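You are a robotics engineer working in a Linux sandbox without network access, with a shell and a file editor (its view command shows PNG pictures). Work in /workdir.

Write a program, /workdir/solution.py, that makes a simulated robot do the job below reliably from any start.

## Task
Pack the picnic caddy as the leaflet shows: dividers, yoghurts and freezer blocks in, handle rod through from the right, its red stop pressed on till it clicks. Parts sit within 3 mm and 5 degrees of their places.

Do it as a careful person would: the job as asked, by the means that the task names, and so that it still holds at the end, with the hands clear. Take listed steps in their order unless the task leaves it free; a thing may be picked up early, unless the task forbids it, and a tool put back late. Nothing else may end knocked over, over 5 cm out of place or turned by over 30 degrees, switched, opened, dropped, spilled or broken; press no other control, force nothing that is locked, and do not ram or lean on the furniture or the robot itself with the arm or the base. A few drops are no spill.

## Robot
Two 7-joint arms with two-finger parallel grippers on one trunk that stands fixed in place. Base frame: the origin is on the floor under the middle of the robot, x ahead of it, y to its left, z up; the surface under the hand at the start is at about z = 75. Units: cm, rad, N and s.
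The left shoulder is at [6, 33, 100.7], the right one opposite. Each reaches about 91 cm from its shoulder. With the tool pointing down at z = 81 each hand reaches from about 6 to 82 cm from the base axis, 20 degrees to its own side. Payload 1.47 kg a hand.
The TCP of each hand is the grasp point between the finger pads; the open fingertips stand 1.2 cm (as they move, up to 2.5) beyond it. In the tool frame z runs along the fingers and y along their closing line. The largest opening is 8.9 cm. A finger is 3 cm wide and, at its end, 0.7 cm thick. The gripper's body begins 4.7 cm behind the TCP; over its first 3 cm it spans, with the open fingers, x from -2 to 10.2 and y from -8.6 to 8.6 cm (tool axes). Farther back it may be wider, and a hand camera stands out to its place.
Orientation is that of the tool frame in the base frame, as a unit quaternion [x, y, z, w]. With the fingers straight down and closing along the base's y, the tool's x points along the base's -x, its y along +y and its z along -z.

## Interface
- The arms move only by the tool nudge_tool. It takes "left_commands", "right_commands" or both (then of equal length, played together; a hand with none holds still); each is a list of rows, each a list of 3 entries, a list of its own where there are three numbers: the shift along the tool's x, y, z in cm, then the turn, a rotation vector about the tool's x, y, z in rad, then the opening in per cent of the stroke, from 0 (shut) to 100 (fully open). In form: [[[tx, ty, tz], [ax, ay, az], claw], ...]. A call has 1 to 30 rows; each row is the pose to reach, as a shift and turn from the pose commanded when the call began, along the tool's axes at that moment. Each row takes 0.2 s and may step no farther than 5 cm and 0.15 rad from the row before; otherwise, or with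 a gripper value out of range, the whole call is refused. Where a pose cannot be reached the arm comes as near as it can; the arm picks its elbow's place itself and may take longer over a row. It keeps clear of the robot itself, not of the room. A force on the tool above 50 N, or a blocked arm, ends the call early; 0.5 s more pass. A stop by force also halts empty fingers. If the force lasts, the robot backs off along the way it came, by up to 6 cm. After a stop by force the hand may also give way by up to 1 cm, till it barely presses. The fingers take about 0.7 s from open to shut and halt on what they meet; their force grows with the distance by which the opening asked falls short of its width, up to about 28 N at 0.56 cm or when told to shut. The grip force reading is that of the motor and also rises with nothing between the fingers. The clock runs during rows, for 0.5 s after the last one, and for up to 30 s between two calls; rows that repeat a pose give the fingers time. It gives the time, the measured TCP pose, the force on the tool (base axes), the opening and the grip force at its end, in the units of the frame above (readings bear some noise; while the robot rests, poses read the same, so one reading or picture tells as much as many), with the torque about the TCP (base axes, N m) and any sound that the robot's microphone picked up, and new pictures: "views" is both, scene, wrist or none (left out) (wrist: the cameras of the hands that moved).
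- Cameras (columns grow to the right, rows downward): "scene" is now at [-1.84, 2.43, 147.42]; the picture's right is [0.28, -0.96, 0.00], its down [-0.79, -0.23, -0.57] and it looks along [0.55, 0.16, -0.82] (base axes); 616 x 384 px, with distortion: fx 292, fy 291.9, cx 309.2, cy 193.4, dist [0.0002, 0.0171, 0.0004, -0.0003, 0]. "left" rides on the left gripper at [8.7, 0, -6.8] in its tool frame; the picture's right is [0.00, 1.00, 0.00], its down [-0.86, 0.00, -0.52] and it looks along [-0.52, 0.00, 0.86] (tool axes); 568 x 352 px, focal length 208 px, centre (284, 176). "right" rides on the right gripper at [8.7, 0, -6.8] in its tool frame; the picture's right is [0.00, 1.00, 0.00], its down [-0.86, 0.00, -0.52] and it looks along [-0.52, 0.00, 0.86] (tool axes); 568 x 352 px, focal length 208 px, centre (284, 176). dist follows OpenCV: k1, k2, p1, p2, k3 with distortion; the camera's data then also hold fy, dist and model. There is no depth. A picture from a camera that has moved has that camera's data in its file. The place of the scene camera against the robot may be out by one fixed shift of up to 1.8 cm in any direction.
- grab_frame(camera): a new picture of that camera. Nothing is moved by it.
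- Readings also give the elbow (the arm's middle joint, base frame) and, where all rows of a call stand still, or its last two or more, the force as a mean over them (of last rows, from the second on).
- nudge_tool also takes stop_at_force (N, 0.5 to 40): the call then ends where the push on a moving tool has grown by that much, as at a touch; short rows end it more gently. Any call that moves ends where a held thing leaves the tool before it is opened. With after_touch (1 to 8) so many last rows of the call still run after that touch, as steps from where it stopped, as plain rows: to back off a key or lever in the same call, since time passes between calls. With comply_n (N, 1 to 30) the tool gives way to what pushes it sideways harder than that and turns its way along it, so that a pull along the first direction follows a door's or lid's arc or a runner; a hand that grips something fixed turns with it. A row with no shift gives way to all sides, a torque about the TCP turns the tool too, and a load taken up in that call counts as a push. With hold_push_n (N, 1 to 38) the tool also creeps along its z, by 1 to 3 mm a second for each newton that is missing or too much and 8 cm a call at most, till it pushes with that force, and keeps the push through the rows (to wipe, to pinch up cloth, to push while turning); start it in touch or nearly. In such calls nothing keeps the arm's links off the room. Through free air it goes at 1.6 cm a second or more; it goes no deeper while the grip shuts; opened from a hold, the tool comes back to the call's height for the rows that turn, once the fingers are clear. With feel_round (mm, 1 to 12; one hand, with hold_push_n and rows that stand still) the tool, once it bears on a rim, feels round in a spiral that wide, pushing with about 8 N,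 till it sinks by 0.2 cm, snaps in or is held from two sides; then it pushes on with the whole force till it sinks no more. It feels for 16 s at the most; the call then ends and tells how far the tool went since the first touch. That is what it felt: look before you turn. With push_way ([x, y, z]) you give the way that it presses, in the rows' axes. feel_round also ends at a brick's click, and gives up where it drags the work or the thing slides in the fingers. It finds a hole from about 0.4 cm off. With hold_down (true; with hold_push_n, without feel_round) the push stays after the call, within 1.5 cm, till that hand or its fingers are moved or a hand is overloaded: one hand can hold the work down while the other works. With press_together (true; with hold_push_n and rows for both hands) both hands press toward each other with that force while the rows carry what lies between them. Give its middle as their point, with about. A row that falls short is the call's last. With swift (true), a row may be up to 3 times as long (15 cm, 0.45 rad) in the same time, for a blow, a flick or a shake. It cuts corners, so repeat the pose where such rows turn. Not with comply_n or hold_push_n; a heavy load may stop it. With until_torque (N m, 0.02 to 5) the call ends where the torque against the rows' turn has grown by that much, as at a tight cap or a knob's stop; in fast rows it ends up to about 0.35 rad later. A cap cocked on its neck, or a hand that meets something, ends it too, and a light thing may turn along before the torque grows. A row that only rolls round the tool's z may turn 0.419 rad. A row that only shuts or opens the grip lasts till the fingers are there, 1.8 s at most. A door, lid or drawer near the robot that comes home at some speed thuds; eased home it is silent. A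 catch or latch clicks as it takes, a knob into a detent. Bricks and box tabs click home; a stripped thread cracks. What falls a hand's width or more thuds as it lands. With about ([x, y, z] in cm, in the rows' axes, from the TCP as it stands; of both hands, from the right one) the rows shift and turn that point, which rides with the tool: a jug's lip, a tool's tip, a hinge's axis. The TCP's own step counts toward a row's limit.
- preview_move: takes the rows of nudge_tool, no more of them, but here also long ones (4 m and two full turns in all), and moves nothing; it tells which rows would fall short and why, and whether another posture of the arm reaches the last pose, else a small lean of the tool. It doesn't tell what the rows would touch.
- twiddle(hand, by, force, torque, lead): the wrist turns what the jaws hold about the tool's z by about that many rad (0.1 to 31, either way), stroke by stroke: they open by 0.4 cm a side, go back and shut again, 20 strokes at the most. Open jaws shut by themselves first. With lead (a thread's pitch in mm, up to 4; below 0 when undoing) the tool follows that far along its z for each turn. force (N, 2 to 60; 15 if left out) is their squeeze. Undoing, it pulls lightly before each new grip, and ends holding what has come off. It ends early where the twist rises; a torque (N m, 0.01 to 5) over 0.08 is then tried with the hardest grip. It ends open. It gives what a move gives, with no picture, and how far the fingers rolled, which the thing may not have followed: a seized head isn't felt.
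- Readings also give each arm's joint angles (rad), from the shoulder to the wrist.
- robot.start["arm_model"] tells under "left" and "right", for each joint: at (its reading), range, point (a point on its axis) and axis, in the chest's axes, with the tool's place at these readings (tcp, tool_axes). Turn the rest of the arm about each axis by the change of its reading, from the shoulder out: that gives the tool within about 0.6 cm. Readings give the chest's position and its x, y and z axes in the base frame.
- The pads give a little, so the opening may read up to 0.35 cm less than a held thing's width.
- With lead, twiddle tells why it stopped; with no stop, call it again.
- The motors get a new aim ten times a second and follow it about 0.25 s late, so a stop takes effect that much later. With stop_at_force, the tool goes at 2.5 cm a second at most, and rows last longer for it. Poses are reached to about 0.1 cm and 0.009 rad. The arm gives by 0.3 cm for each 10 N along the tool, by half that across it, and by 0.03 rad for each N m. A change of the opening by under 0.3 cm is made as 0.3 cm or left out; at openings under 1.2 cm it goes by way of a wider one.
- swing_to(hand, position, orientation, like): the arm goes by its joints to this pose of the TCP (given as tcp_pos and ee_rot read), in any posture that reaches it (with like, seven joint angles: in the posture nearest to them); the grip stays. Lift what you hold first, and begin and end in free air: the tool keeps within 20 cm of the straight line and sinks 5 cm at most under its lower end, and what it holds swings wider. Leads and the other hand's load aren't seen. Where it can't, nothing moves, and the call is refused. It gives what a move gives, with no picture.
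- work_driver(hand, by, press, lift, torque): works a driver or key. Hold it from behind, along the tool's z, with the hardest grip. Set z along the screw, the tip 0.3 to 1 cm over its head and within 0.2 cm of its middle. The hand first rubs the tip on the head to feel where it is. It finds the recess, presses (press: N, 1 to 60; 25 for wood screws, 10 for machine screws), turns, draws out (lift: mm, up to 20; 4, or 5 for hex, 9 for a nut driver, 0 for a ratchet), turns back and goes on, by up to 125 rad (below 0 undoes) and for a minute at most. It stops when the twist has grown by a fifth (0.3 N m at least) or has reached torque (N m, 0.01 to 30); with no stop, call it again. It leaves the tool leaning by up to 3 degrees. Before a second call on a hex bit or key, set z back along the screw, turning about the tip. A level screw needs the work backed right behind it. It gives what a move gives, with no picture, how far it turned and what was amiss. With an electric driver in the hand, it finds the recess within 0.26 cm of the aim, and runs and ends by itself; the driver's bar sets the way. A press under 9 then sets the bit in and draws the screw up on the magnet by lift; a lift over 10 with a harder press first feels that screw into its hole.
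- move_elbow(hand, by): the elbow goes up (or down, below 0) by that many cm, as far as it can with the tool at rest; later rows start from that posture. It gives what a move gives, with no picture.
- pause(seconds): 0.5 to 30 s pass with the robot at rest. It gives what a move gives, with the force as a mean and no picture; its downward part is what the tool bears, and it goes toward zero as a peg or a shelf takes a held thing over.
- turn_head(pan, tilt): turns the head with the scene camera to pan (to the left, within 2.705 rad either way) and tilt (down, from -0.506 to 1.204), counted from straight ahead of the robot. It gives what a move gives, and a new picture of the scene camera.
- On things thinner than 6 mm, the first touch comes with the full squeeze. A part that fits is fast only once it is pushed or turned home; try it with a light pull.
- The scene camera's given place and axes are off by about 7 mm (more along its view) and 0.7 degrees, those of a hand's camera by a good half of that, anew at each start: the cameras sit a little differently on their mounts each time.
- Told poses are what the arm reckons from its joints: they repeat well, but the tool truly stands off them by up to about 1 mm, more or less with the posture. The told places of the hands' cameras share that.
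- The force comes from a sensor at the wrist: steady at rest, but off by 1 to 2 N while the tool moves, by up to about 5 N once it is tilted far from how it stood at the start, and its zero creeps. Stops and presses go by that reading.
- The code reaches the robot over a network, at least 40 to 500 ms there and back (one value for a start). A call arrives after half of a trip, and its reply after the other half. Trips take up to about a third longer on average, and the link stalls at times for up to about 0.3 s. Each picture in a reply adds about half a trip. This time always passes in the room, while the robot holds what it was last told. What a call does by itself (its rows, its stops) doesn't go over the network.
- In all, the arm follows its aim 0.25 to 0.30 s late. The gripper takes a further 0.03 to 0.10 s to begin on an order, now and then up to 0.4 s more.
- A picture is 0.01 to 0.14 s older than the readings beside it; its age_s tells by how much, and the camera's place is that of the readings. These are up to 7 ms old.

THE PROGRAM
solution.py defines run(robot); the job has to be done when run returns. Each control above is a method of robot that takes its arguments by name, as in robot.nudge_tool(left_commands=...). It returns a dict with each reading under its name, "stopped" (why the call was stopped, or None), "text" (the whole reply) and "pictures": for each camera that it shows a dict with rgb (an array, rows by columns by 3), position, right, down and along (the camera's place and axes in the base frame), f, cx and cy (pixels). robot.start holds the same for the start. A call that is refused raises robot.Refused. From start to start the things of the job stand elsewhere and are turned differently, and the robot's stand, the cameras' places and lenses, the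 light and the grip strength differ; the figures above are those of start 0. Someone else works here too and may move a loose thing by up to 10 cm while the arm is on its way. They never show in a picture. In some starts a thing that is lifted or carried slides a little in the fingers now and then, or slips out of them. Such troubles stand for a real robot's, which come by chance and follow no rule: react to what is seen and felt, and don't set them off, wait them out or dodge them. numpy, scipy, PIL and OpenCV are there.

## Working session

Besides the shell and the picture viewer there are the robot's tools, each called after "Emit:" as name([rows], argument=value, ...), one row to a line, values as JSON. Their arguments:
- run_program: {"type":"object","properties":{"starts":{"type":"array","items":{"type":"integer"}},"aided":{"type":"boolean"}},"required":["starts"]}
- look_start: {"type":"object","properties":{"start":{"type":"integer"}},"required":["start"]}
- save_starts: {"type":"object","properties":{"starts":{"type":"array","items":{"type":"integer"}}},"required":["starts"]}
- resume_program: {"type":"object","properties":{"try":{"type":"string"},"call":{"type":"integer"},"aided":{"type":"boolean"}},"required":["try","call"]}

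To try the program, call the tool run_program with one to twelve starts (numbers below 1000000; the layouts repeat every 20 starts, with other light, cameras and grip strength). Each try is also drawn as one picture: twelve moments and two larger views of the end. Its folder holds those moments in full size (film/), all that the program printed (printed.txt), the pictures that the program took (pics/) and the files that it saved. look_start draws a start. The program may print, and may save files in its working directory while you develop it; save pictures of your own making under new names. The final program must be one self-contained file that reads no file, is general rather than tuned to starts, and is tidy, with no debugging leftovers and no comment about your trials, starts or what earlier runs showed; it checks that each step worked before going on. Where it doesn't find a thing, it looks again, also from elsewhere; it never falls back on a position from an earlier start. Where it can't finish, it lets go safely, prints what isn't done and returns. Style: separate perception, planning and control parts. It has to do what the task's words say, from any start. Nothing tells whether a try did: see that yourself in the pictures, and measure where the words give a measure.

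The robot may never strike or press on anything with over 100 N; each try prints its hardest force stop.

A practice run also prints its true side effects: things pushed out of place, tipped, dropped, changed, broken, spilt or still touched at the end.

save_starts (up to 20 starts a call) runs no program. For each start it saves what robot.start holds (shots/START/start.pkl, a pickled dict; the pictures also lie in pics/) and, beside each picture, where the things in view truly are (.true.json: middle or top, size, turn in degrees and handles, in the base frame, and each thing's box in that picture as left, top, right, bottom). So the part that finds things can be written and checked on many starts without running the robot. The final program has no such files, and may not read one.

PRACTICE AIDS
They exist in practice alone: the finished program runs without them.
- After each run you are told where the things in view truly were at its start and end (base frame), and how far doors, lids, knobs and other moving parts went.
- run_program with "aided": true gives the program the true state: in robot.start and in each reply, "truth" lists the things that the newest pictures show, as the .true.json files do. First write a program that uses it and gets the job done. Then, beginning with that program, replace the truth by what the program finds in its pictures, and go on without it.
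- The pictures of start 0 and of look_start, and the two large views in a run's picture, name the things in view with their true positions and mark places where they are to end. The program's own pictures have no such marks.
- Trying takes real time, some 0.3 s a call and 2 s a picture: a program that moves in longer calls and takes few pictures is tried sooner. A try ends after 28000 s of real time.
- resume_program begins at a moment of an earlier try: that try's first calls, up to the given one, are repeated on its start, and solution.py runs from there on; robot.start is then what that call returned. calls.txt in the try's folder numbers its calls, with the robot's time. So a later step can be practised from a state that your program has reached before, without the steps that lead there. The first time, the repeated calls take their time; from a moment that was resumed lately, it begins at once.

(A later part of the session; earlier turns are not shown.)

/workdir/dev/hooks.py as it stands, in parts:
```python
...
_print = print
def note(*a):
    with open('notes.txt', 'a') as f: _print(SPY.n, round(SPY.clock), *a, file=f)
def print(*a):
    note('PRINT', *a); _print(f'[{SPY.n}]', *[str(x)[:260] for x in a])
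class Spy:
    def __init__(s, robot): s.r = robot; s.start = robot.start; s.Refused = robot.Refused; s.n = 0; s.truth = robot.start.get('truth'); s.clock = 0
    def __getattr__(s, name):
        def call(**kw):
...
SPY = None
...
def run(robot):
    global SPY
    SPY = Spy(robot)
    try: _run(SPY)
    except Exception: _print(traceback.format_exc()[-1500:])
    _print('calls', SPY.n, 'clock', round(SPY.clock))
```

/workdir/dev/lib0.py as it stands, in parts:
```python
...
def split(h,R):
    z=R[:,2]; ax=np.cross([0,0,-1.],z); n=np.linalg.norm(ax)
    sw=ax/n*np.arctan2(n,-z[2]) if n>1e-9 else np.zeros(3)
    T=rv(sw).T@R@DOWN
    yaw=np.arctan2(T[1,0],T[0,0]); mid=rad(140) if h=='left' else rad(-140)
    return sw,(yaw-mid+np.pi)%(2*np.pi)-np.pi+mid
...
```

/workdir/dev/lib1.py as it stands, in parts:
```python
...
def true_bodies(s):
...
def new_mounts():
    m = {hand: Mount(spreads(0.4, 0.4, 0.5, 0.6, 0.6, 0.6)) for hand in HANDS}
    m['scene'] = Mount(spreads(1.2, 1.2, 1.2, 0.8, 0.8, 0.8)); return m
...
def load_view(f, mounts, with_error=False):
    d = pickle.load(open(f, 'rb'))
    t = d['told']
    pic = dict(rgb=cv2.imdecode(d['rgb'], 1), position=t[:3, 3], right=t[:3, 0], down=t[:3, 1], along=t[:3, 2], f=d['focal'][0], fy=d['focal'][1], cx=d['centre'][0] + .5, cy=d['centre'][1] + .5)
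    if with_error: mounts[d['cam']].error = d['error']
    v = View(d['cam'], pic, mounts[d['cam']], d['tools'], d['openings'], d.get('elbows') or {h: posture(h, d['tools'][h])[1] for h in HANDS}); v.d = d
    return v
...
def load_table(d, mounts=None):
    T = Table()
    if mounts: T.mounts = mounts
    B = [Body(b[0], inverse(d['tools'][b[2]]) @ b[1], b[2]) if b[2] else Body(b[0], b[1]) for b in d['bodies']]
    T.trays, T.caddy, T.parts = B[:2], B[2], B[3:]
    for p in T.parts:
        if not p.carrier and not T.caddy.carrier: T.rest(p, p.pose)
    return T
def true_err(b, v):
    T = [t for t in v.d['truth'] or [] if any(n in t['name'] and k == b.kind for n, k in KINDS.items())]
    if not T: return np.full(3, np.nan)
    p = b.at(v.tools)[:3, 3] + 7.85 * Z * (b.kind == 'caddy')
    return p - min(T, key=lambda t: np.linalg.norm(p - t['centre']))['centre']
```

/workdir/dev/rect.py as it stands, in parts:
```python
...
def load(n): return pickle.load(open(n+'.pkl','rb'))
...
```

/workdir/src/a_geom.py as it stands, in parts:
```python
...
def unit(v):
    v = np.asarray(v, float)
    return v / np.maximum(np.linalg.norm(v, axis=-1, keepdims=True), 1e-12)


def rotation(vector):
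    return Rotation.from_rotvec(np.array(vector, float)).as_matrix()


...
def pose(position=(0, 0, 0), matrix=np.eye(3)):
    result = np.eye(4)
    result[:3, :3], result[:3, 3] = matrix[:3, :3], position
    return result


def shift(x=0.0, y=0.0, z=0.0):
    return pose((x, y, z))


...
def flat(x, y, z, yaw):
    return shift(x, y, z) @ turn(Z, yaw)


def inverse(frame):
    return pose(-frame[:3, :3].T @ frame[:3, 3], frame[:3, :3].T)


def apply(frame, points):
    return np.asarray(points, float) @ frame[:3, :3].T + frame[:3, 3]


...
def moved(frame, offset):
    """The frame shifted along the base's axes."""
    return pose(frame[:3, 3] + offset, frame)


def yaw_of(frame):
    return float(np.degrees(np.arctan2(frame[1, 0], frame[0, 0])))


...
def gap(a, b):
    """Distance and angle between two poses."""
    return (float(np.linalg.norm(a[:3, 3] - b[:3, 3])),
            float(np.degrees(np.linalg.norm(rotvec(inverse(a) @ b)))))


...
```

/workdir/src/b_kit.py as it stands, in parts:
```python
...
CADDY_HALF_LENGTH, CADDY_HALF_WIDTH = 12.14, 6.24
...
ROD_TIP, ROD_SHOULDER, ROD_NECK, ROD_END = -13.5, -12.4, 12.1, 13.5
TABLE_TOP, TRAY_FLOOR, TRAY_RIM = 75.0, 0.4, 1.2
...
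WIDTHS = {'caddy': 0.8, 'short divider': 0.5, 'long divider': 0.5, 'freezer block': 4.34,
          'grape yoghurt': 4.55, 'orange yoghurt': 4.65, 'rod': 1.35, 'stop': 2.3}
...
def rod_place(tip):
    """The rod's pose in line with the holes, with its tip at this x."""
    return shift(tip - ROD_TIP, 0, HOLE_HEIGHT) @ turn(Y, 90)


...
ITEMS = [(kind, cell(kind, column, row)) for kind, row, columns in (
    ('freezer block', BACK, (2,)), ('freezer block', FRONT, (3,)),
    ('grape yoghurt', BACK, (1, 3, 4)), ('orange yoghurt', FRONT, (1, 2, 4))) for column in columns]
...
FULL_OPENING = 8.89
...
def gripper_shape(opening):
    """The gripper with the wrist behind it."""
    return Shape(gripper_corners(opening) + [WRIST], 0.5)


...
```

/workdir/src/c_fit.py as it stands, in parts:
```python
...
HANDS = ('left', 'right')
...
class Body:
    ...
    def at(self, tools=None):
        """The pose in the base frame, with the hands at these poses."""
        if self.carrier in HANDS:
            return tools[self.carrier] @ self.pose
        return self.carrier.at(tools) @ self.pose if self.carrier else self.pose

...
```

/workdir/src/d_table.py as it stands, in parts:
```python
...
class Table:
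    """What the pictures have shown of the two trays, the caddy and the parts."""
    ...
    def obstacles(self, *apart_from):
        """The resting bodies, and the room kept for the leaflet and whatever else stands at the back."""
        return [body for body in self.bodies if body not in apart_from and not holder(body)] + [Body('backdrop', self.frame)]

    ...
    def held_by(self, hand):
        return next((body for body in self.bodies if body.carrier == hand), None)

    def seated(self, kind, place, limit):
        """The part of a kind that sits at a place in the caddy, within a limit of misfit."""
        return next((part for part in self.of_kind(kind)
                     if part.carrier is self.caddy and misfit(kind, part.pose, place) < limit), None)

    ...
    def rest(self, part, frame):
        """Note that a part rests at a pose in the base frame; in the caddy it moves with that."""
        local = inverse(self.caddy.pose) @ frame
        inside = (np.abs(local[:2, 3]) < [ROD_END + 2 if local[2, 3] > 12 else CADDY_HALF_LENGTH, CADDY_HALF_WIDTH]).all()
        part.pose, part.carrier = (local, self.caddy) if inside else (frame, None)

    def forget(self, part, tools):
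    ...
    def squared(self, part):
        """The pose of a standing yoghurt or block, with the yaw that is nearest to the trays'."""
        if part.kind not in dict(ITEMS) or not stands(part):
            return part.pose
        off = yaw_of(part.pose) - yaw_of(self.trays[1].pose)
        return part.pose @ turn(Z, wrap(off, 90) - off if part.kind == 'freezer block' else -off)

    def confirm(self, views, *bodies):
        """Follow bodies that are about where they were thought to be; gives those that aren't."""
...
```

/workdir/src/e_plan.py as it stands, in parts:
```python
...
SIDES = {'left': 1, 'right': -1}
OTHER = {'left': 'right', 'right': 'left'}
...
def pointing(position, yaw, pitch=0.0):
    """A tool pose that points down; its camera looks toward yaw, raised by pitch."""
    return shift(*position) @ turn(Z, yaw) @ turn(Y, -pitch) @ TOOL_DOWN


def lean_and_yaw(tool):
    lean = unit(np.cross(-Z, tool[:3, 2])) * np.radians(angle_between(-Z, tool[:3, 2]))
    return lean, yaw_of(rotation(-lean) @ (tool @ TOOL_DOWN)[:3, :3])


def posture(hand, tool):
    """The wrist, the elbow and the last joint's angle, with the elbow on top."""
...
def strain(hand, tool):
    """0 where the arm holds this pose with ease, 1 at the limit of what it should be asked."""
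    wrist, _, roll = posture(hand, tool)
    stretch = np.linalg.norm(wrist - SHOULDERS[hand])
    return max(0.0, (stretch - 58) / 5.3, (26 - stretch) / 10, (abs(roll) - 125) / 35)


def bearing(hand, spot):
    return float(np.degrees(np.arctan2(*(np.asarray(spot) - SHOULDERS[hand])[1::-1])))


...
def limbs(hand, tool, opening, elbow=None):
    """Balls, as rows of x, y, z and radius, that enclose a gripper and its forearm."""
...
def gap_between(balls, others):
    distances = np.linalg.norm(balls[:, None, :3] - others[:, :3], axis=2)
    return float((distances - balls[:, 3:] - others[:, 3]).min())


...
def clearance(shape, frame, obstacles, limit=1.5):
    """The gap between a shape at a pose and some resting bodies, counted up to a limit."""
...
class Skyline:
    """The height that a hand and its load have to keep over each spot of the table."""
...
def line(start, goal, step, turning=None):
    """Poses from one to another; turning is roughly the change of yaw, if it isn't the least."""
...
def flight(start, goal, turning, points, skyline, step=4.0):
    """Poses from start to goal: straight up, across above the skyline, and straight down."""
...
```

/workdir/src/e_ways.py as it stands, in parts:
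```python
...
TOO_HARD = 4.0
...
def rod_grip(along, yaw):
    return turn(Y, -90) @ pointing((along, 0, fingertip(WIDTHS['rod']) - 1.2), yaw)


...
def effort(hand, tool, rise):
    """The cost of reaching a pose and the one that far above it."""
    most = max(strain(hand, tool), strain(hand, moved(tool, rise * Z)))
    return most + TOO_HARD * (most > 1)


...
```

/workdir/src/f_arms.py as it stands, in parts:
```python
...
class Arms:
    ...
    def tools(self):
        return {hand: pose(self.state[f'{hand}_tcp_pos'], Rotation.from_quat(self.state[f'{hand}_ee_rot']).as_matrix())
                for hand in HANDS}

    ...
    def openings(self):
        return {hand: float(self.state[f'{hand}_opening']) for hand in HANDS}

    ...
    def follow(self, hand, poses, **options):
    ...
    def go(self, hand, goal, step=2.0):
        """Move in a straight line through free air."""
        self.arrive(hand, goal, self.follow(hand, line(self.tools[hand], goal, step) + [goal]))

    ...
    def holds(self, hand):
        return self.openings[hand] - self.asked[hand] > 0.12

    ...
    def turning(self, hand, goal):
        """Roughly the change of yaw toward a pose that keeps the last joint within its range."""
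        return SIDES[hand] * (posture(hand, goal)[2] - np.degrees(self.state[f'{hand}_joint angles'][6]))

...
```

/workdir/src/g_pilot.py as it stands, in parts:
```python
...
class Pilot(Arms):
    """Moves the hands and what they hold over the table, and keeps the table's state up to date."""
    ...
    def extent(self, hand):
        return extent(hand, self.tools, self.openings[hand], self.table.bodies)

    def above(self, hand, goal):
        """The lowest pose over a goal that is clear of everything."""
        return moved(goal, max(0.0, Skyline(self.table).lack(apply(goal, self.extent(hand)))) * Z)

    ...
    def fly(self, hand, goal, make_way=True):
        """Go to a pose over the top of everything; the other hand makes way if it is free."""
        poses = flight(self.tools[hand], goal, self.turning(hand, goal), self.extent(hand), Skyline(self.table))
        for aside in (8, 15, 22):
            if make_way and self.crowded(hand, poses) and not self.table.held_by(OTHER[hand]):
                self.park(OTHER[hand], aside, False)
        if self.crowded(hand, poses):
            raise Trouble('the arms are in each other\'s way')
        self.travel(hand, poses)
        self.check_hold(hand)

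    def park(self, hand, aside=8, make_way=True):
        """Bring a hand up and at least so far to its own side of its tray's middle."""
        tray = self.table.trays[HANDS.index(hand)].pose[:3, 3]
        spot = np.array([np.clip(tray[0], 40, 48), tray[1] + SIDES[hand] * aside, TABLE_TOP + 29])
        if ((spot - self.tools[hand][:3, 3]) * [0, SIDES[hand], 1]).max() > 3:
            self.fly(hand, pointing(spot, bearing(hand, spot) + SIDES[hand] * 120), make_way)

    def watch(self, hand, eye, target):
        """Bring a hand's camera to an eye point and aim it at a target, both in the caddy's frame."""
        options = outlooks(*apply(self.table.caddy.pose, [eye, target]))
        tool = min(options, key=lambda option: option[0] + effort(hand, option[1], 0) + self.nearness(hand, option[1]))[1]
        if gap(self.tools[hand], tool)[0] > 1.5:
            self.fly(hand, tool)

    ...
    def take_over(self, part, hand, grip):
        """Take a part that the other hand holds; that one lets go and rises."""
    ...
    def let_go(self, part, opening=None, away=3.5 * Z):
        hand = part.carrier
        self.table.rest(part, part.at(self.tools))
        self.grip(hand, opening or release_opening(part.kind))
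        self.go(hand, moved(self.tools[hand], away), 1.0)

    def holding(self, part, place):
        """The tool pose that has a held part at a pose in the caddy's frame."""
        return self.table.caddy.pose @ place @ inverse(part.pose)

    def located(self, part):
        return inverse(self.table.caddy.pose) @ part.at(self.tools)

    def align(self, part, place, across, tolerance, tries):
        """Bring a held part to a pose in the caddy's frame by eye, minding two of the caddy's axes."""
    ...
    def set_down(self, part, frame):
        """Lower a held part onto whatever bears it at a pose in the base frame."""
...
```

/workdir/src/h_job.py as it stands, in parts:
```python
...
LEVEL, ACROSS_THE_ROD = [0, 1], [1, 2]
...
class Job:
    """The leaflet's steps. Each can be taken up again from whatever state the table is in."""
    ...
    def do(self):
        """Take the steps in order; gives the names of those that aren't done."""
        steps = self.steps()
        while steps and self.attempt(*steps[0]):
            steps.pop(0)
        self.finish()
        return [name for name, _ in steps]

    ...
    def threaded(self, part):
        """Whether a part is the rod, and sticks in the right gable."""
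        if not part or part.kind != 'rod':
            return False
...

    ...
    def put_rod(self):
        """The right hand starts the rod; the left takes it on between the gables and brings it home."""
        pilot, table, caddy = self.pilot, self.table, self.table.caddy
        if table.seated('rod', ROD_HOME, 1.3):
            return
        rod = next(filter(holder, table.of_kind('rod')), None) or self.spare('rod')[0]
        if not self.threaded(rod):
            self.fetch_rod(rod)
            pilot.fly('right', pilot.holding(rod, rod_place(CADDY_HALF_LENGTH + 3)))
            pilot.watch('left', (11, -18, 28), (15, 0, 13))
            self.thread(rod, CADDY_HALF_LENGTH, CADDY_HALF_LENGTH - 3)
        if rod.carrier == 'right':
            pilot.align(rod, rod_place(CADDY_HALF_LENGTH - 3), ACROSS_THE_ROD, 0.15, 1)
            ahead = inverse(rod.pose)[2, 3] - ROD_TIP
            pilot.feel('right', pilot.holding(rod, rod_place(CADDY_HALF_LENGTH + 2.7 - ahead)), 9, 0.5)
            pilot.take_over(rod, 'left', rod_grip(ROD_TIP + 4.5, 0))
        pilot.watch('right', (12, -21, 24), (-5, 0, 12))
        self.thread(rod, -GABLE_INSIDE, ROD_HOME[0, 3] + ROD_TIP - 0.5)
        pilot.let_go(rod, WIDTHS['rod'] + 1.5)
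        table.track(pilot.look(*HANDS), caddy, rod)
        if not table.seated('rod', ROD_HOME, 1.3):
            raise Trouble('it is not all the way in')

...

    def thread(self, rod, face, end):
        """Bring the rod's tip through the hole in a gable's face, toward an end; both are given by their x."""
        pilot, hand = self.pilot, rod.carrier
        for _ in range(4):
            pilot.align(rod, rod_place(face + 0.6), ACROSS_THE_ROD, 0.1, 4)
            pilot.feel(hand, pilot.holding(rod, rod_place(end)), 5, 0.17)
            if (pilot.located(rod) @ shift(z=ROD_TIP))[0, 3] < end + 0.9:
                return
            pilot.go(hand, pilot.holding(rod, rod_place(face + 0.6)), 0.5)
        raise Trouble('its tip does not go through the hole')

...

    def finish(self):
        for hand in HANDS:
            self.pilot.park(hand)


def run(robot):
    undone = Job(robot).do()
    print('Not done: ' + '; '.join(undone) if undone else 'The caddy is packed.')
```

```bash
cd /workdir && awk '$1>=140 && $1<=160' runs/017_start1/log.txt | cut -c1-150 | tail -7; grep "plan freezer" runs/017_start1/notes.txt | head -2; echo; awk '$1>=284 && $1<=324' runs/017_start5/log.txt | cut -c1-150;  awk '$1>=270 && $1<=314' runs/017_start5/notes.txt | cut -c1-170
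```

```text
154 nudge_tool 258.9 {} ('R', 17, [38.89, -12.92, 102.68], [-0.0, -37.0, 129.61], -1.356, 8.87, [0.1, 0.2, 0.1]) 
155 nudge_tool 261.0 {} ('R', 7, [39.99, -19.24, 103.93], [0.57, -35.79, 129.8], -1.031, 8.87, [0.1, 0.1, -0.2]) 
156 nudge_tool 262.5 {} ('L', 2, [46.61, 17.77, 86.04], [12.2, 31.11, 129.81], 2.021, 6.0, [0.2, 0.0, -0.1]) 
157 nudge_tool 264.5 {} ('R', 6, [40.02, -26.23, 103.98], [-1.3, -36.29, 129.41], -0.991, 8.87, [-0.3, -0.1, -0.1]) 
158 nudge_tool 266.4 {} ('R', 6, [39.98, -33.26, 104.02], [-2.8, -36.31, 128.99], -0.953, 8.87, [-0.2, 0.2, -0.1]) 
159 nudge_tool 267.8 {} ('L', 3, [46.63, 17.72, 88.82], [10.59, 31.2, 129.98], 2.005, 6.0, [-0.1, -0.1, -0.1]) 
160 nudge_tool 269.1 {} ('R', 2, [39.99, -33.22, 104.02], [-2.8, -36.31, 129.01], -0.953, 8.87, [-0.2, 0.1, -0.1]) 
153 254   plan freezer block 0.03 left [ 33.66 -22.52  80.22] yaw 90 open 6.04 0.1s
163 269   plan freezer block 0.03 left [ 33.72 -22.51  80.23] yaw 89 open 6.04 0.0s

285 nudge_tool 653.5 {} ('R', 2, [45.02, -7.71, 90.33], [12.11, -29.8, 129.7], -1.571, 3.04, [-0.2, -0.3, 0.1]) 
286 nudge_tool 657.7 {} ('R', 15, [39.15, 6.35, 89.12], [15.51, -25.39, 127.88], 0.386, 3.04, [-0.3, -0.3, 0.2]) 
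287 nudge_tool 661.3 {} ('R', 13, [33.27, 20.44, 89.22], [16.21, -17.2, 123.79], 2.201, 3.04, [0.0, -0.2, 0.4]) 
288 nudge_tool 663.8 {} ('R', 8, [31.38, 25.14, 81.73], [16.3, -12.31, 119.41], 2.772, 3.04, [-0.2, -0.1, 0.4]) 
290 nudge_tool 665.9 {} ('R', 2, [31.28, 25.18, 80.83], [16.41, -11.9, 119.01], 2.775, 3.04, [-0.2, -0.1, 0.2]) 
291 nudge_tool 668.2 {'stop_at_force': 7} ('R', 7, [31.25, 25.14, 78.2], [16.7, -11.3, 117.99], 2.777, 3.04, [-0.2, -0.2, 0.5]) 
292 nudge_tool 670.0 {} ('R', 2, [31.25, 25.12, 78.21], [16.7, -11.3, 117.99], 2.777, 1.36, [-0.1, -0.1, 0.3]) 
293 nudge_tool 671.9 {} ('R', 5, [31.24, 25.17, 80.74], [16.3, -11.91, 119.01], 2.775, 1.36, [-0.3, -0.3, -0.3]) 
294 nudge_tool 677.7 {} ('R', 24, [45.89, -33.95, 90.17], [6.81, -34.99, 130.4], 1.709, 1.36, [-0.3, -0.2, 0.0]) 
295 nudge_tool 682.5 {} ('L', 18, [40.1, 7.17, 102.04], [1.69, 36.48, 129.9], -1.703, 5.12, [-0.1, 0.5, 0.5]) 
296 nudge_tool 685.9 {} ('L', 12, [40.3, -12.41, 100.8], [10.0, 27.1, 129.61], -2.169, 5.12, [-0.2, 0.8, 0.3]) 
299 nudge_tool 689.2 {} ('R', 4, [46.02, -31.51, 90.1], [7.1, -34.68, 130.41], 1.751, 1.36, [-0.2, -0.2, -0.1]) 
302 nudge_tool 692.1 {} ('R', 2, [46.09, -31.65, 90.1], [7.21, -34.69, 130.4], 1.747, 1.36, [-0.2, -0.1, -0.1]) 
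305 nudge_tool 695.8 {} ('R', 2, [46.01, -31.5, 90.0], [7.21, -34.6, 130.4], 1.752, 1.36, [-0.2, -0.1, -0.1]) 
308 nudge_tool 699.7 {} ('R', 2, [46.11, -31.57, 90.1], [7.21, -34.6, 130.4], 1.749, 1.36, [-0.4, -0.2, -0.1]) 
309 nudge_tool 705.1 {'stop_at_force': 5} ('R', 22, [46.45, -27.96, 90.0], [8.11, -33.91, 130.4], 1.815, 1.36, [-1.0, -0.3, 0.2]) 
312 nudge_tool 715.2 {'stop_at_force': 9} ('R', 27, [47.58, -14.76, 90.06], [16.3, -40.08, 127.71], 2.419, 1.36, [-0.4, -0.3, 0.3]) 
313 nudge_tool 716.7 {} ('L', 2, [40.29, -12.4, 100.81], [10.0, 27.1, 129.61], -2.169, 3.2, [-0.3, 0.6, 0.2]) 
314 nudge_tool 718.3 {} ('L', 2, [40.29, -12.4, 100.81], [10.0, 27.1, 129.61], -2.169, 3.2, [-0.2, 0.6, 0.1]) 
320 nudge_tool 727.8 {} ('R', 15, [46.38, -27.91, 90.22], [10.62, -46.7, 126.71], 2.25, 1.36, [-0.1, -0.1, -0.2]) 
321 nudge_tool 734.2 {'stop_at_force': 9} ('R', 27, [47.58, -14.78, 90.16], [16.09, -39.58, 127.91], 2.41, 1.36, [-0.1, -0.5, -0.3]) 
322 nudge_tool 735.5 {} ('L', 2, [40.3, -12.4, 100.81], [10.0, 27.1, 129.61], -2.169, 3.2, [-0.3, 0.7, 0.1]) 
323 nudge_tool 737.0 {} ('L', 2, [40.3, -12.4, 100.81], [10.0, 27.1, 129.61], -2.169, 3.2, [-0.3, 0.6, 0.1]) 
270 612   see r+r+r+r | caddy s0.97 d0.10/0.2 err[ 0.04 -0.02  0.05] tilt 0
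270 612   see r+r+r+r | freezer block s0.95 d0.02/1.2 err[0.02 0.   0.05] tilt 0 | freezer block s0.94 d0.05/0.4 err[-0.06 -0.03  0.06] tilt 0 | grape yoghurt s0.82 d0.03
270 612   plan orange yoghurt 10.47 right [45.48 -8.22 80.66] yaw -55 open 6.35 8.3s
275 636   see r | orange yoghurt s0.80 d0.11/0.0 err[-0.12  0.12  0.08] tilt 0
277 640   feel right 7 False short [ 0.06 -0.02  0.01] [-0.2 -0.2  0.2]
278 642   grip right orange yoghurt asked 4.32 got 4.67 16.3
281 648   feel right 4 True short [-0.   -0.    1.07] [-0.1 -0.1  0.6]
281 648   rest orange yoghurt in caddy [ 8.52 -2.84  5.6 ] [0. 0. 1.] 0.8
284 651   see r | orange yoghurt s0.73 d0.05/0.0 err[-0.08  0.11  0.02] tilt 0
284 651 STEP thread the rod
289 664   see r | rod s0.95 d0.11/0.1 err[-0.15  0.05 -0.1 ] tilt 90
291 668   feel right 7 False short [-0.01 -0.01 -0.05] [-0.2 -0.2  0.5]
292 670   grip right rod asked 0 got 1.36 27.8
298 686   see l+r | caddy s0.98 d0.06/0.1 err[ 0.1  -0.03  0.03] tilt 0 | rod@r s0.92 d0.16/0.4 err[ 0.03 -0.01  0.09] tilt 90
301 689   see l+r | caddy s0.98 d0.03/0.1 err[ 0.09 -0.05  0.02] tilt 0 | rod@r s0.95 d0.03/0.1 err[ 0.05 -0.06  0.01] tilt 89
304 692   see l+r | caddy s0.96 d0.01/0.1 err[ 0.09 -0.06  0.01] tilt 0 | rod@r s0.89 d0.02/0.0 err[ 0.03 -0.08  0.02] tilt 89
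307 696   see l+r | caddy s0.98 d0.01/0.0 err[ 0.09 -0.05  0.  ] tilt 0 | rod@r s0.90 d0.03/0.0 err[ 0.01 -0.06  0.06] tilt 90
309 705   feel right 5 False short [ 0.03  0.01 -0.05] [-1.  -0.3  0.2]
311 705   see l+r | caddy s0.99 d0.02/0.1 err[ 0.08 -0.06 -0.  ] tilt 0 | rod@r s0.88 d0.04/0.2 err[0.05 0.   0.09] tilt 89
312 715   feel right 9 False short [-0.08  0.   -0.05] [-0.4 -0.3  0.3]
313 717 PRINT thread the rod: the arms are in each other's way
313 717 RECOVER
```

```bash
cd /workdir && for s in 0 1 2 3 5 14; do echo "== $s"; grep -E "STEP put in the (short|long)|feel (left|right) (3|12) " runs/017_start$s/notes.txt | awk '{ if ($3=="STEP") printf "\n%s:", $7; else printf " %s%s", ($5=="12"?"H":""), ($6=="True"?"X":"ok") }'; echo; done; grep -h "   !" runs/017_start*/notes.txt | cut -d'!' -f2 | cut -c1-110 | sed 's/[0-9.]\+/N/g' | sort | uniq -c | sort -rn | head
```

```text
== 0

short: ok
short: X X X X X ok
short: X ok
long: ok
== 1

short: ok
short: X X X ok
short: ok
long: ok
== 2

short: ok
short: ok
short: ok
long: ok
== 3

short: ok
short: ok
short: ok
long: ok
== 5

short: ok
short: ok
short: ok
long: ok
== 14

short: ok
short: X ok
short: ok
long: ok
      2  nudge_tool stopped in row N (right hand): the held thing left the tool; the commanded pose is now the measure
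      1  nudge_tool right hand out of reach, approached as far as the arm can: row N (row N: the arm is stretched; sho
```

```bash
cd /workdir && grep -A1 "see r+r+r+r | caddy" runs/017_start5/notes.txt | head -2 | tr '|' '\n' | tail -9; grep "plan orange" runs/017_start{2,5,14}/notes.txt | cut -c1-110; python - <<'E'
def sub(f, a, b, n=1):
    s=open(f).read(); assert s.count(a)>=1, (f,a); open(f,'w').write(s.replace(a,b) if n==0 else s.replace(a,b,n))
def between(f, a, b, new):
    s=open(f).read(); i=s.index(a); j=s.index(b,i) if b else len(s); open(f,'w').write(s[:i]+new+s[j:])
P='src/g_pilot.py'; J='src/h_job.py'
sub(P,'for aside in (8, 15, 22):','for aside in (0, 9, 18):')
between(P,'    def park(','    def watch(','''    def park(self, hand, aside=0, make_way=True):
        """Bring a hand up and out to its own side, or by so much farther."""
        x, y, _ = self.table.trays[HANDS.index(hand)].pose[:3, 3]
        spot = np.array([np.clip(x, 40, 48), SIDES[hand] * max(abs(y) + 8, 35 + aside), TABLE_TOP + 29])
        if ((spot - self.tools[hand][:3, 3]) * [0, SIDES[hand], 1]).max() > 3:
            self.fly(hand, pointing(spot, bearing(hand, spot) + SIDES[hand] * 120), make_way)

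''')
sub('src/e_ways.py','''    """The cost of reaching a pose and the one that far above it."""
    most = max(strain(hand, tool), strain(hand, moved(tool, rise * Z)))
    return most + TOO_HARD * (most > 1)
''','''    """The cost of reaching a pose and the one that far above it; the other arm's side costs extra."""
    most = max(strain(hand, tool), strain(hand, moved(tool, rise * Z)))
    return most + TOO_HARD * (most > 1) + max(0.0, -SIDES[hand] * tool[1, 3] - 10) / 40
''')
between(J,"        if rod.carrier == 'right':\n            pilot.align(rod","        pilot.watch('right', (12","""        if rod.carrier == 'right':
            pilot.align(rod, rod_place(self.tip(rod)), ACROSS_THE_ROD, 0.15, 1)
            onward = rod_place(CADDY_HALF_LENGTH + 2.7 + ROD_TIP - inverse(rod.pose)[2, 3])
            grip = rod_grip(ROD_TIP + 4.5, 0)
            pilot.fly('left', pilot.above('left', caddy.pose @ shift(-4, 0, 4) @ onward @ grip))
            pilot.feel('right', pilot.holding(rod, onward), 9, 0.5)
            pilot.take_over(rod, 'left', grip)
""")
sub(J,"if (pilot.located(rod) @ shift(z=ROD_TIP))[0, 3] < end + 0.9:","if self.tip(rod) < end + 0.9:")
sub(J,'''    def thread(self, rod''','''    def tip(self, rod):
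        return apply(self.pilot.located(rod), ROD_TIP * Z)[0]

    def thread(self, rod''')
between(J,'    def finish(','def run(','''    def finish(self):
        """Put down whatever is still held, and take the hands away."""
        for action, hand in product((self.put_back, self.drop_off, self.withdraw), HANDS):
            try:
                action(hand)
            except (Trouble, self.pilot.robot.Refused) as trouble:
                print(f'clearing up: {trouble}')

    def put_back(self, hand):
        pilot, part = self.pilot, self.table.held_by(hand)
        if part and pilot.holds(hand) and not self.threaded(part):
            pilot.fly(hand, pilot.above(hand, part.origin @ inverse(part.pose)))
            pilot.set_down(part, part.origin)
            pilot.let_go(part)

    def drop_off(self, hand):
        """Lower what could not be put back till something bears it, and let go."""
        pilot, part = self.pilot, self.table.held_by(hand)
        if part:
            if pilot.holds(hand):
                pilot.feel(hand, moved(pilot.tools[hand], (TABLE_TOP - pilot.tools[hand][2, 3]) * Z), 4, 0.3)
            pilot.let_go(part)

    def withdraw(self, hand):
        if self.table.trays and not self.table.held_by(hand):
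            self.pilot.park(hand)


''')
sub(P,'''        self.table.rest(part, part.at(self.tools))
        self.grip(hand, opening''','''        frame, part.carrier = part.at(self.tools), None
        self.table.rest(part, frame)
        self.grip(hand, opening''')
sub(P,'''        frame, part.carrier = part.at(self.tools), None
        self.table.rest(part, frame)
''','''        self.table.rest(part, part.at(self.tools))
''')
sub('src/d_table.py','''        local = inverse(self.caddy.pose) @ frame
        inside = (np.abs(local[:2, 3]) < [ROD_END + 2 if local[2, 3] > 12 else CADDY_HALF_LENGTH, CADDY_HALF_WIDTH]).all()
''','''        local = inverse(self.caddy.pose) @ frame
        reach = CADDY_HALF_LENGTH + ROD_END * (local[2, 3] > 12)
        inside = part is not self.caddy and (np.abs(local[:2, 3]) < [reach, CADDY_HALF_WIDTH]).all()
''')
sub('dev/hooks.py',"""    note('PRINT', *a); _print(f'[{SPY.n}]', *[str(x)[:260] for x in a])""","""    note('PRINT', *a)
    if a not in SAID: _print(f'[{SPY.n}]', *[str(x)[:130] for x in a])
    SAID.add(a)
SAID = set()""")
sub('dev/hooks.py',"_print(traceback.format_exc()[-1500:])","note(traceback.format_exc()); _print('CRASH', traceback.format_exc()[-200:])")
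E
cat > dev/mock.py <<'E'
# kinematic mock with perfect perception: checks planning, crowding, reach and clearances
exec(open('/workdir/dev/lib1.py').read())
import traceback
class Mock:
    class Refused(Exception): pass
    def __init__(s, start):
        s.start = dict(pickle.load(open(f'/workdir/shots/{start}/start.pkl', 'rb'))); s.st = s.start; s.n = 0; s.width = {}; s.worst = {}; s.step = ''
    def low(s, key, v):
        if v < s.worst.get(key, (9e9,))[0]: s.worst[key] = (round(v, 2), s.step)
    def nudge_tool(s, **kw):
        s.n += 1; st = dict(s.st); P = s.job.pilot; T = s.job.table
        for h in HANDS:
            rows = kw.get(h + '_commands')
            if not rows: continue
            assert len(rows) <= 30
            o = P.tools[h]; last = np.eye(4)
            for t, r, c in rows:
                f = pose(t, rotation(r)); d, a = gap(last, f); last = f
                assert d <= 5.001 and a <= 8.6, ('row', d, a)
                s.low('gap', gap_between(limbs(h, o @ f, P.openings[h]), P.limbs(OTHER[h]))); s.low('-strain', -strain(h, o @ f))
                if s.check: s.low('room', clearance(gripper_shape(round(P.openings[h], 1)), o @ f, [b for b in T.obstacles() if b is not s.target and b is not s.released and not (b.kind in ('rod', 'stop') and b.carrier)]))
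            f = o @ last; _, e, roll = posture(h, f); w = c / 100 * FULL_OPENING
            if w > s.width.get(h, 0): s.width[h] = 0
            st.update({h + '_tcp_pos': f[:3, 3], h + '_ee_rot': Rotation.from_matrix(f[:3, :3]).as_quat(), h + '_elbow': e, h + '_opening': max(w, s.width.get(h, 0)), h + '_joint angles': [0] * 6 + [np.radians(roll)]})
        st['stopped'] = None; s.st = st
        if len(kw) == 2 and 'left_commands' in kw and 'right_commands' in kw: s.press = getattr(s, 'press', 0) + 1; st['heard'] = 'snap' if s.press == 9 else None
        return st
    def move_elbow(s, hand, by): s.st = dict(s.st, **{hand + '_elbow': posture(hand, s.job.pilot.tools[hand])[1]}); return s.st
Pilot.look = lambda s, *c: []
Table.confirm = lambda s, v, *b: []
Table.review = lambda s, v: None
Table.sketch = lambda s, v: None
Table.calibrate = lambda s, *v: None
_close = Pilot.close_on
def close_on(s, way): s.robot.target = way.part; s.robot.closing = way; _close(s, way); s.robot.closing = None
Pilot.close_on = close_on
_grip = Pilot.grip
def grip(s, hand, opening):
    if s.robot.closing: s.robot.width[hand] = WIDTHS[s.robot.closing.part.kind]
    return _grip(s, hand, opening)
Pilot.grip = grip
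_let = Pilot.let_go
def let_go(s, part, *a): s.robot.released = part; _let(s, part, *a)
Pilot.let_go = let_go
def feel(s, hand, goal, force, step=0.15):
    short = {(4, 0.12): 1.0, (5, 0.17): 0.4, (6, 0.12): 0.5, (2.5, 0.1): 0.6}.get((force, step), 0)
    if short: goal = moved(goal, short * unit((s.tools[hand] - goal)[:3, 3]))
    s.follow(hand, line(s.tools[hand], goal, max(step, 0.5))); return bool(short)
Pilot.feel = feel
_att = Job.attempt
def attempt(s, name, step): s.pilot.robot.step = name; return _att(s, name, step)
Job.attempt = attempt
def make(start, check=True):
    R = Mock(start); R.check = check; R.target = R.closing = R.released = None; J = R.job = Job(R); T = J.table; B = true_bodies(start)
    T.trays = B[:2]; T.caddy = [b for b in B if b.kind == 'caddy'][0]; T.parts = [b for b in B[2:] if b.kind != 'caddy']
    for p in T.parts: p.pose = T.squared(p)
    return R, J, T
if __name__ == '__main__':
    for start in map(int, sys.argv[1:]):
        R, J, T = make(start); t0 = time.time()
        try: undone = J.do()
        except Exception: undone = traceback.format_exc()[-600:]
        print(start, 'calls', R.n, undone[:1] if isinstance(undone, list) else undone, R.worst, round(time.time() - t0), flush=True)
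E
sed -i "s/self.table.calibrate(views, \*pilot.look('scene'))/&/" src/h_job.py
(python dev/mock.py 0 1 2 3 4 5 6 7 8 9 > /tmp/a.txt 2>&1 &) ; python dev/mock.py 10 11 12 13 14 15 16 17 18 19 >/tmp/b.txt 2>&1; sleep 20; cat /tmp/a.txt /tmp/b.txt | uniq | cut -c1-250 | sed 's/np.float64//g'
```

```text
 freezer block s0.94 d0.05/0.4 err[-0.06 -0.03  0.06] tilt 0 
 grape yoghurt s0.82 d0.03/0.0 err[-0.06  0.04  0.03] tilt 0 
 grape yoghurt s0.86 d0.08/0.0 err[-0.08  0.07  0.06] tilt 0 
 grape yoghurt s0.83 d0.07/0.0 err[-0.01  0.04  0.06] tilt 0 
 orange yoghurt s0.76 d0.11/0.1 err[ 0.1  -0.    0.04] tilt 0 
 orange yoghurt s0.81 d0.10/0.0 err[-0.02  0.08  0.06] tilt 0 
 orange yoghurt s0.78 d0.15/0.0 err[ 0.02 -0.04  0.04] tilt 0 
 rod s1.00 d0.06/0.1 err[-0.04  0.03 -0.09] tilt 90 
 stop s1.00 d0.05/0.0 err[-0.06 -0.   -0.03] tilt 0
runs/017_start2/notes.txt:239 524   plan orange yoghurt 0.59 left [ 48.54 -11.46  80.35] yaw 53 open 6.35 2.1s
runs/017_start2/notes.txt:256 564   plan orange yoghurt 1.46 left [ 48.9  -19.01  80.35] yaw 93 open 6.35 1.7s
runs/017_start2/notes.txt:272 599   plan orange yoghurt 1.5 right [ 49.28 -26.59  80.32] yaw -47 open 6.35 1.8
runs/017_start2/notes.txt:298 664   plan orange yoghurt 1.47 left [57.65 13.09 80.7 ] yaw 92 open 6.35 3.3s
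runs/017_start5/notes.txt:212 471   plan orange yoghurt 0.55 left [ 33.28 -19.32  80.34] yaw 53 open 6.35 2.5s
runs/017_start5/notes.txt:229 514   plan orange yoghurt 0.98 right [ 33.53 -26.89  80.35] yaw -87 open 6.35 2.
runs/017_start5/notes.txt:246 555   plan orange yoghurt 1.69 right [ 33.81 -34.47  80.35] yaw -57 open 6.35 1.
runs/017_start5/notes.txt:270 612   plan orange yoghurt 10.47 right [45.48 -8.22 80.66] yaw -55 open 6.35 8.3s
runs/017_start14/notes.txt:229 416   plan orange yoghurt 0.59 left [ 28.83 -20.06  80.36] yaw 49 open 6.35 2.8
runs/017_start14/notes.txt:246 455   plan orange yoghurt 0.77 left [ 29.07 -12.5   80.37] yaw 89 open 6.35 2.9
runs/017_start14/notes.txt:261 485   plan orange yoghurt 1.58 left [ 28.61 -27.69  80.32] yaw 119 open 6.35 2.
runs/017_start14/notes.txt:287 542   plan orange yoghurt 2.28 right [36.97 -1.09 80.68] yaw -50 open 6.35 6.7s
0 calls 269 [] {'gap': (2.71, 'thread the rod'), '-strain': (-1.35, 'find the kit'), 'room': (0.01, 'press the stop on')} 24
1 calls 256 [] {'gap': (0.93, 'put in the freezer block'), '-strain': (-1.54, 'find the kit'), 'room': (0.01, 'press the stop on')} 23
2 calls 282 [] {'gap': (1.19, 'put in the orange yoghurt'), '-strain': ((-1.31), 'put in the grape yoghurt'), 'room': (0.01, 'press the stop on')} 26
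3 calls 268 [] {'gap': (2.1, 'put in the freezer block'), '-strain': (-1.25, 'find the kit'), 'room': (0.01, 'press the stop on')} 22
4 calls 308 [] {'gap': (1.62, 'put in the short divider'), '-strain': ((-0.78), 'put in the grape yoghurt'), 'room': (0.01, 'press the stop on')} 25
5 calls 261 [] {'gap': (1.23, 'thread the rod'), '-strain': (-1.12, 'find the kit'), 'room': (0.01, 'press the stop on')} 22
6 calls 262 [] {'gap': (2.8, 'thread the rod'), '-strain': (-1.5, 'find the kit'), 'room': (0.01, 'press the stop on')} 21
7 calls 290 [] {'gap': (1.23, 'thread the rod'), '-strain': ((-1.15), 'put in the grape yoghurt'), 'room': (0.01, 'press the stop on')} 28
8 calls 267 [] {'gap': (1.78, 'put in the orange yoghurt'), '-strain': (-0.88, 'find the kit'), 'room': (0.01, 'press the stop on')} 24
9 calls 259 [] {'gap': (1.49, 'put in the freezer block'), '-strain': (-1.2, 'find the kit'), 'room': (0.01, 'press the stop on')} 22
10 calls 266 [] {'gap': (1.75, 'thread the rod'), '-strain': (-1.52, 'find the kit'), 'room': (0.01, 'press the stop on')} 22
11 calls 280 [] {'gap': (2.09, 'put in the freezer block'), '-strain': (-1.28, 'find the kit'), 'room': (0.01, 'press the stop on')} 25
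12 calls 272 [] {'gap': (1.23, 'thread the rod'), '-strain': (-1.08, 'find the kit'), 'room': (0.01, 'press the stop on')} 22
13 calls 259 [] {'gap': (1.82, 'put in the short divider'), '-strain': (-0.78, 'find the kit'), 'room': (0.01, 'press the stop on')} 22
thread the rod: the arms are in each other's way
14 calls 220 ['thread the rod'] {'gap': (2.5, 'thread the rod'), '-strain': (-1.12, 'find the kit'), 'room': (-3.05, 'thread the rod')} 24
15 calls 289 [] {'gap': (1.23, 'thread the rod'), '-strain': (-1.26, 'find the kit'), 'room': (0.01, 'press the stop on')} 25
16 calls 267 [] {'gap': (0.55, 'put in the freezer block'), '-strain': (-1.01, 'find the kit'), 'room': (0.01, 'press the stop on')} 24
17 calls 273 [] {'gap': (1.23, 'thread the rod'), '-strain': (-1.1, 'find the kit'), 'room': (0.01, 'press the stop on')} 23
18 calls 287 [] {'gap': (1.81, 'put in the short divider'), '-strain': (-1.26, 'find the kit'), 'room': (0.01, 'press the stop on')} 24
19 calls 273 [] {'gap': (1.23, 'thread the rod'), '-strain': (-1.11, 'find the kit'), 'room': (0.01, 'press the stop on')} 23
```

```bash
cd /workdir && cat > dev/m1.py <<'E'
# offsets of the items from their places: as estimated, and from the truth (0.1 cm, 1 degree steps)
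exec(open('/workdir/dev/lib1.py').read())
for f in sys.argv[1:]:
    d=pickle.load(open(f,'rb')); T=load_table(d); c=[t for t in d['truth'] if 'picnic' in t['name']][0]
    C=flat(*c['centre'][:2],75,yaw_of(T.caddy.pose)); print(f[-22:],'caddy est',T.caddy.pose[:3,3],round(yaw_of(T.caddy.pose),1),'true',c['centre'],c['yaw'])
    for kind,place in ITEMS:
        p=T.seated(kind,place,4)
        if not p: continue
        L=[apply(inverse(C),t['centre'])-place[:3,3] for t in d['truth'] if kind in t['name']]
        print('  ',kind[:6],'est',(p.pose-place)[:3,3],'true',min(L,key=np.linalg.norm) if L else '')
E
python dev/m1.py runs/017_start5/v0275.pkl $(ls runs/017_start2/v030*.pkl | head -1) $(ls runs/017_start14/v029*.pkl | head -1)
cat > dev/m2.py <<'E'
exec(open('/workdir/dev/mock.py').read().split("if __name__")[0])
R,J,T=make(int(sys.argv[1]),False)
_f=Pilot.fly
def fly(s,hand,goal,mw=True):
    try: _f(s,hand,goal,mw)
    except Trouble:
        poses = flight(s.tools[hand], goal, s.turning(hand, goal), s.extent(hand), Skyline(s.table))
        print(hand,'from',s.tools[hand][:3,3],lean_and_yaw(s.tools[hand])[1],'to',goal[:3,3],'other',s.tools[OTHER[hand]][:3,3],np.round([gap_between(limbs(hand,f,s.openings[hand]),s.limbs(OTHER[hand])) for f in [s.tools[hand]]+poses],1)); sys.exit()
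Pilot.fly=fly
J.do()
E
python dev/m2.py 14
```

```text
s/017_start5/v0275.pkl caddy est [48.94  0.08 75.  ] -95.4 true [48.9, 0.1, 82.8] -95.0
   freeze est [-0.04  0.01 -0.  ] true [-0.05  0.1  -0.05]
   freeze est [0.   0.08 0.  ] true [ 0.03  0.1  -0.05]
   grape  est [0.04 0.08 0.02] true [ 0.1   0.18 -0.  ]
   grape  est [-0.1   0.02  0.05] true [-0.01  0.14 -0.  ]
   grape  est [-0.01 -0.07  0.06] true [ 0.05 -0.02 -0.  ]
   orange est [-0.05  0.11  0.04] true [-0.06  0.12 -0.  ]
   orange est [0.07 0.03 0.04] true [ 0.1  -0.03 -0.  ]
   orange est [0.06 0.18 0.06] true [ 0.16  0.25 -0.  ]
s/017_start2/v0302.pkl caddy est [60.41 10.17 75.05] -88.1 true [60.4, 10.1, 82.8] -88.0
   freeze est [ 0.16  0.05 -0.02] true [ 0.14  0.05 -0.05]
   freeze est [ 0.05  0.01 -0.01] true [ 0.06 -0.06 -0.05]
   grape  est [-0.05 -0.04  0.02] true [-0.09 -0.05 -0.  ]
   grape  est [0.01 0.05 0.05] true [-0.04  0.07 -0.  ]
   grape  est [0.03 0.03 0.05] true [ 0.08 -0.03 -0.  ]
   orange est [-0.01  0.04  0.03] true [-0.08  0.03 -0.  ]
   orange est [-0.17  0.19  0.05] true [-0.25  0.14 -0.  ]
   orange est [0.01 0.17 0.05] true [-0.01  0.15 -0.  ]
/017_start14/v0292.pkl caddy est [39.66  7.28 75.04] -89.6 true [39.7, 7.2, 82.8] -90.0
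   freeze est [-0.05 -0.08  0.  ] true [-0.04 -0.12 -0.05]
   freeze est [-0.1   0.08 -0.  ] true [-0.16  0.02 -0.05]
   grape  est [-0.02 -0.04  0.03] true [-0.06 -0.07 -0.  ]
   grape  est [-0.02  0.1   0.05] true [-0.02  0.14 -0.  ]
   grape  est [ 0.05 -0.05  0.04] true [ 0.1  -0.11 -0.  ]
   orange est [-0.01  0.13  0.04] true [-0.1   0.11 -0.  ]
   orange est [-0.04  0.1   0.05] true [-0.08 -0.04 -0.  ]
   orange est [-0.17  0.09  0.05] true [-0.14 -0.02 -0.  ]
right from [39.8  -7.74 94.39] 89.99999999999999 to [25.54  4.84 99.77] other [39.8   6.76 90.39] [ 3.1  3.2  3.2  3.   2.9  2.8  2.8  2.1  1.5  0.9  0.5  0.2  0.  -0.   0.1  0.3  0.7  1.1  0.6 -0.6 -1.6 -2.4 -2.7 -2.5 -1.8 -0.8  0.4  1.7  2.1  2.   1.9  1.9  2.   2.1  2.3  2.5  2.8  3.1  3.4
  3.8  4.2  4.6  5.1  5.5  5.6  5.7  5.8  5.8  5.8]
```

```bash
cd /workdir && cat > dev/m3.py <<'E'
# bias of single own-camera looks at items, in tool axes
exec(open('/workdir/dev/lib1.py').read())
from collections import defaultdict
S=defaultdict(list)
for run in sys.argv[1:]:
    for ln in open(f'/workdir/runs/{run}/notes.txt'):
        w=ln.split()
        if len(w)>4 and w[2]=='see' and w[3] in ('l','r') and ('yoghurt' in ln or 'block' in ln):
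            m=new_mounts(); v=load_view(f'/workdir/runs/{run}/v{int(w[0]):04d}.pkl',m,True); T=load_table(v.d,m); tool=v.tools[v.name]
            p=min([p for p in T.parts if p.kind in dict(ITEMS)],key=lambda p: np.linalg.norm((p.at(v.tools)-tool)[:2,3]))
            T.confirm([v],*([T.caddy,p] if p.carrier in HANDS else [p]))
            S[p.kind,'held' if p.carrier in HANDS else 'caddy' if p.carrier else 'tray'].append([*(true_err(p,v)@tool[:3,:3]),p.support])
            if p.carrier in HANDS: S['caddy','x'].append([*(true_err(T.caddy,v)@tool[:3,:3]),T.caddy.support])
for k in sorted(S): print(k,len(S[k]),np.nanmean(S[k],0),np.nanstd(S[k],0))
E
python dev/m3.py 017_start2 017_start5 017_start14 012_start5 012_start2; grep -n "see r | orange\|see r | caddy.*orange" runs/017_start5/notes.txt | cut -c1-30
```

```text
('caddy', 'x') 38 [-0.02  0.01 -0.07  0.97] [0.05 0.04 0.02 0.03]
('freezer block', 'caddy') 10 [ 0.01  0.01 -0.06  0.92] [0.06 0.06 0.02 0.05]
('freezer block', 'held') 10 [-0.06  0.02  0.04  0.89] [0.06 0.06 0.03 0.03]
('freezer block', 'tray') 12 [-0.04  0.01 -0.02  0.93] [0.06 0.04 0.02 0.02]
('grape yoghurt', 'caddy') 15 [ 0.05  0.01 -0.04  0.8 ] [0.07 0.05 0.02 0.05]
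('grape yoghurt', 'held') 15 [-0.05  0.01 -0.    0.9 ] [0.07 0.04 0.06 0.04]
('grape yoghurt', 'tray') 17 [ 0.01  0.01 -0.04  0.93] [0.04 0.03 0.01 0.03]
('orange yoghurt', 'caddy') 19 [ 0.09 -0.01 -0.06  0.76] [0.06 0.05 0.03 0.08]
('orange yoghurt', 'held') 13 [ 0.09  0.01 -0.13  0.88] [0.05 0.03 0.05 0.03]
('orange yoghurt', 'tray') 13 [ 0.05 -0.   -0.06  0.92] [0.04 0.05 0.02 0.06]
122:234 529   see r | orange y
125:240 541   see r | caddy s0
129:246 555   see r | orange y
132:249 564   see r | orange y
135:255 576   see r | caddy s1
139:262 593   see r | orange y
144:275 636   see r | orange y
149:284 651   see r | orange y
```

```bash
cd /workdir && python - <<'E'
import cv2, numpy as np
ims=[]
for n,(x0,y0) in ((249,(380,130)),(255,(380,130)),(262,(380,130)),(190,(380,130))):
    import glob
    f=sorted(glob.glob('runs/017_start5/o0*.jpg'),key=lambda f:abs(int(f[-8:-4])-n))[0]; print(f)
    im=cv2.imread(f)[120:620,330:810]; ims.append(cv2.resize(im,None,fx=1.0,fy=1.0))
cv2.imwrite('m0.png',np.hstack(ims))
E
```

```text
runs/017_start5/o0249.jpg
runs/017_start5/o0255.jpg
runs/017_start5/o0262.jpg
runs/017_start5/o0190.jpg
```

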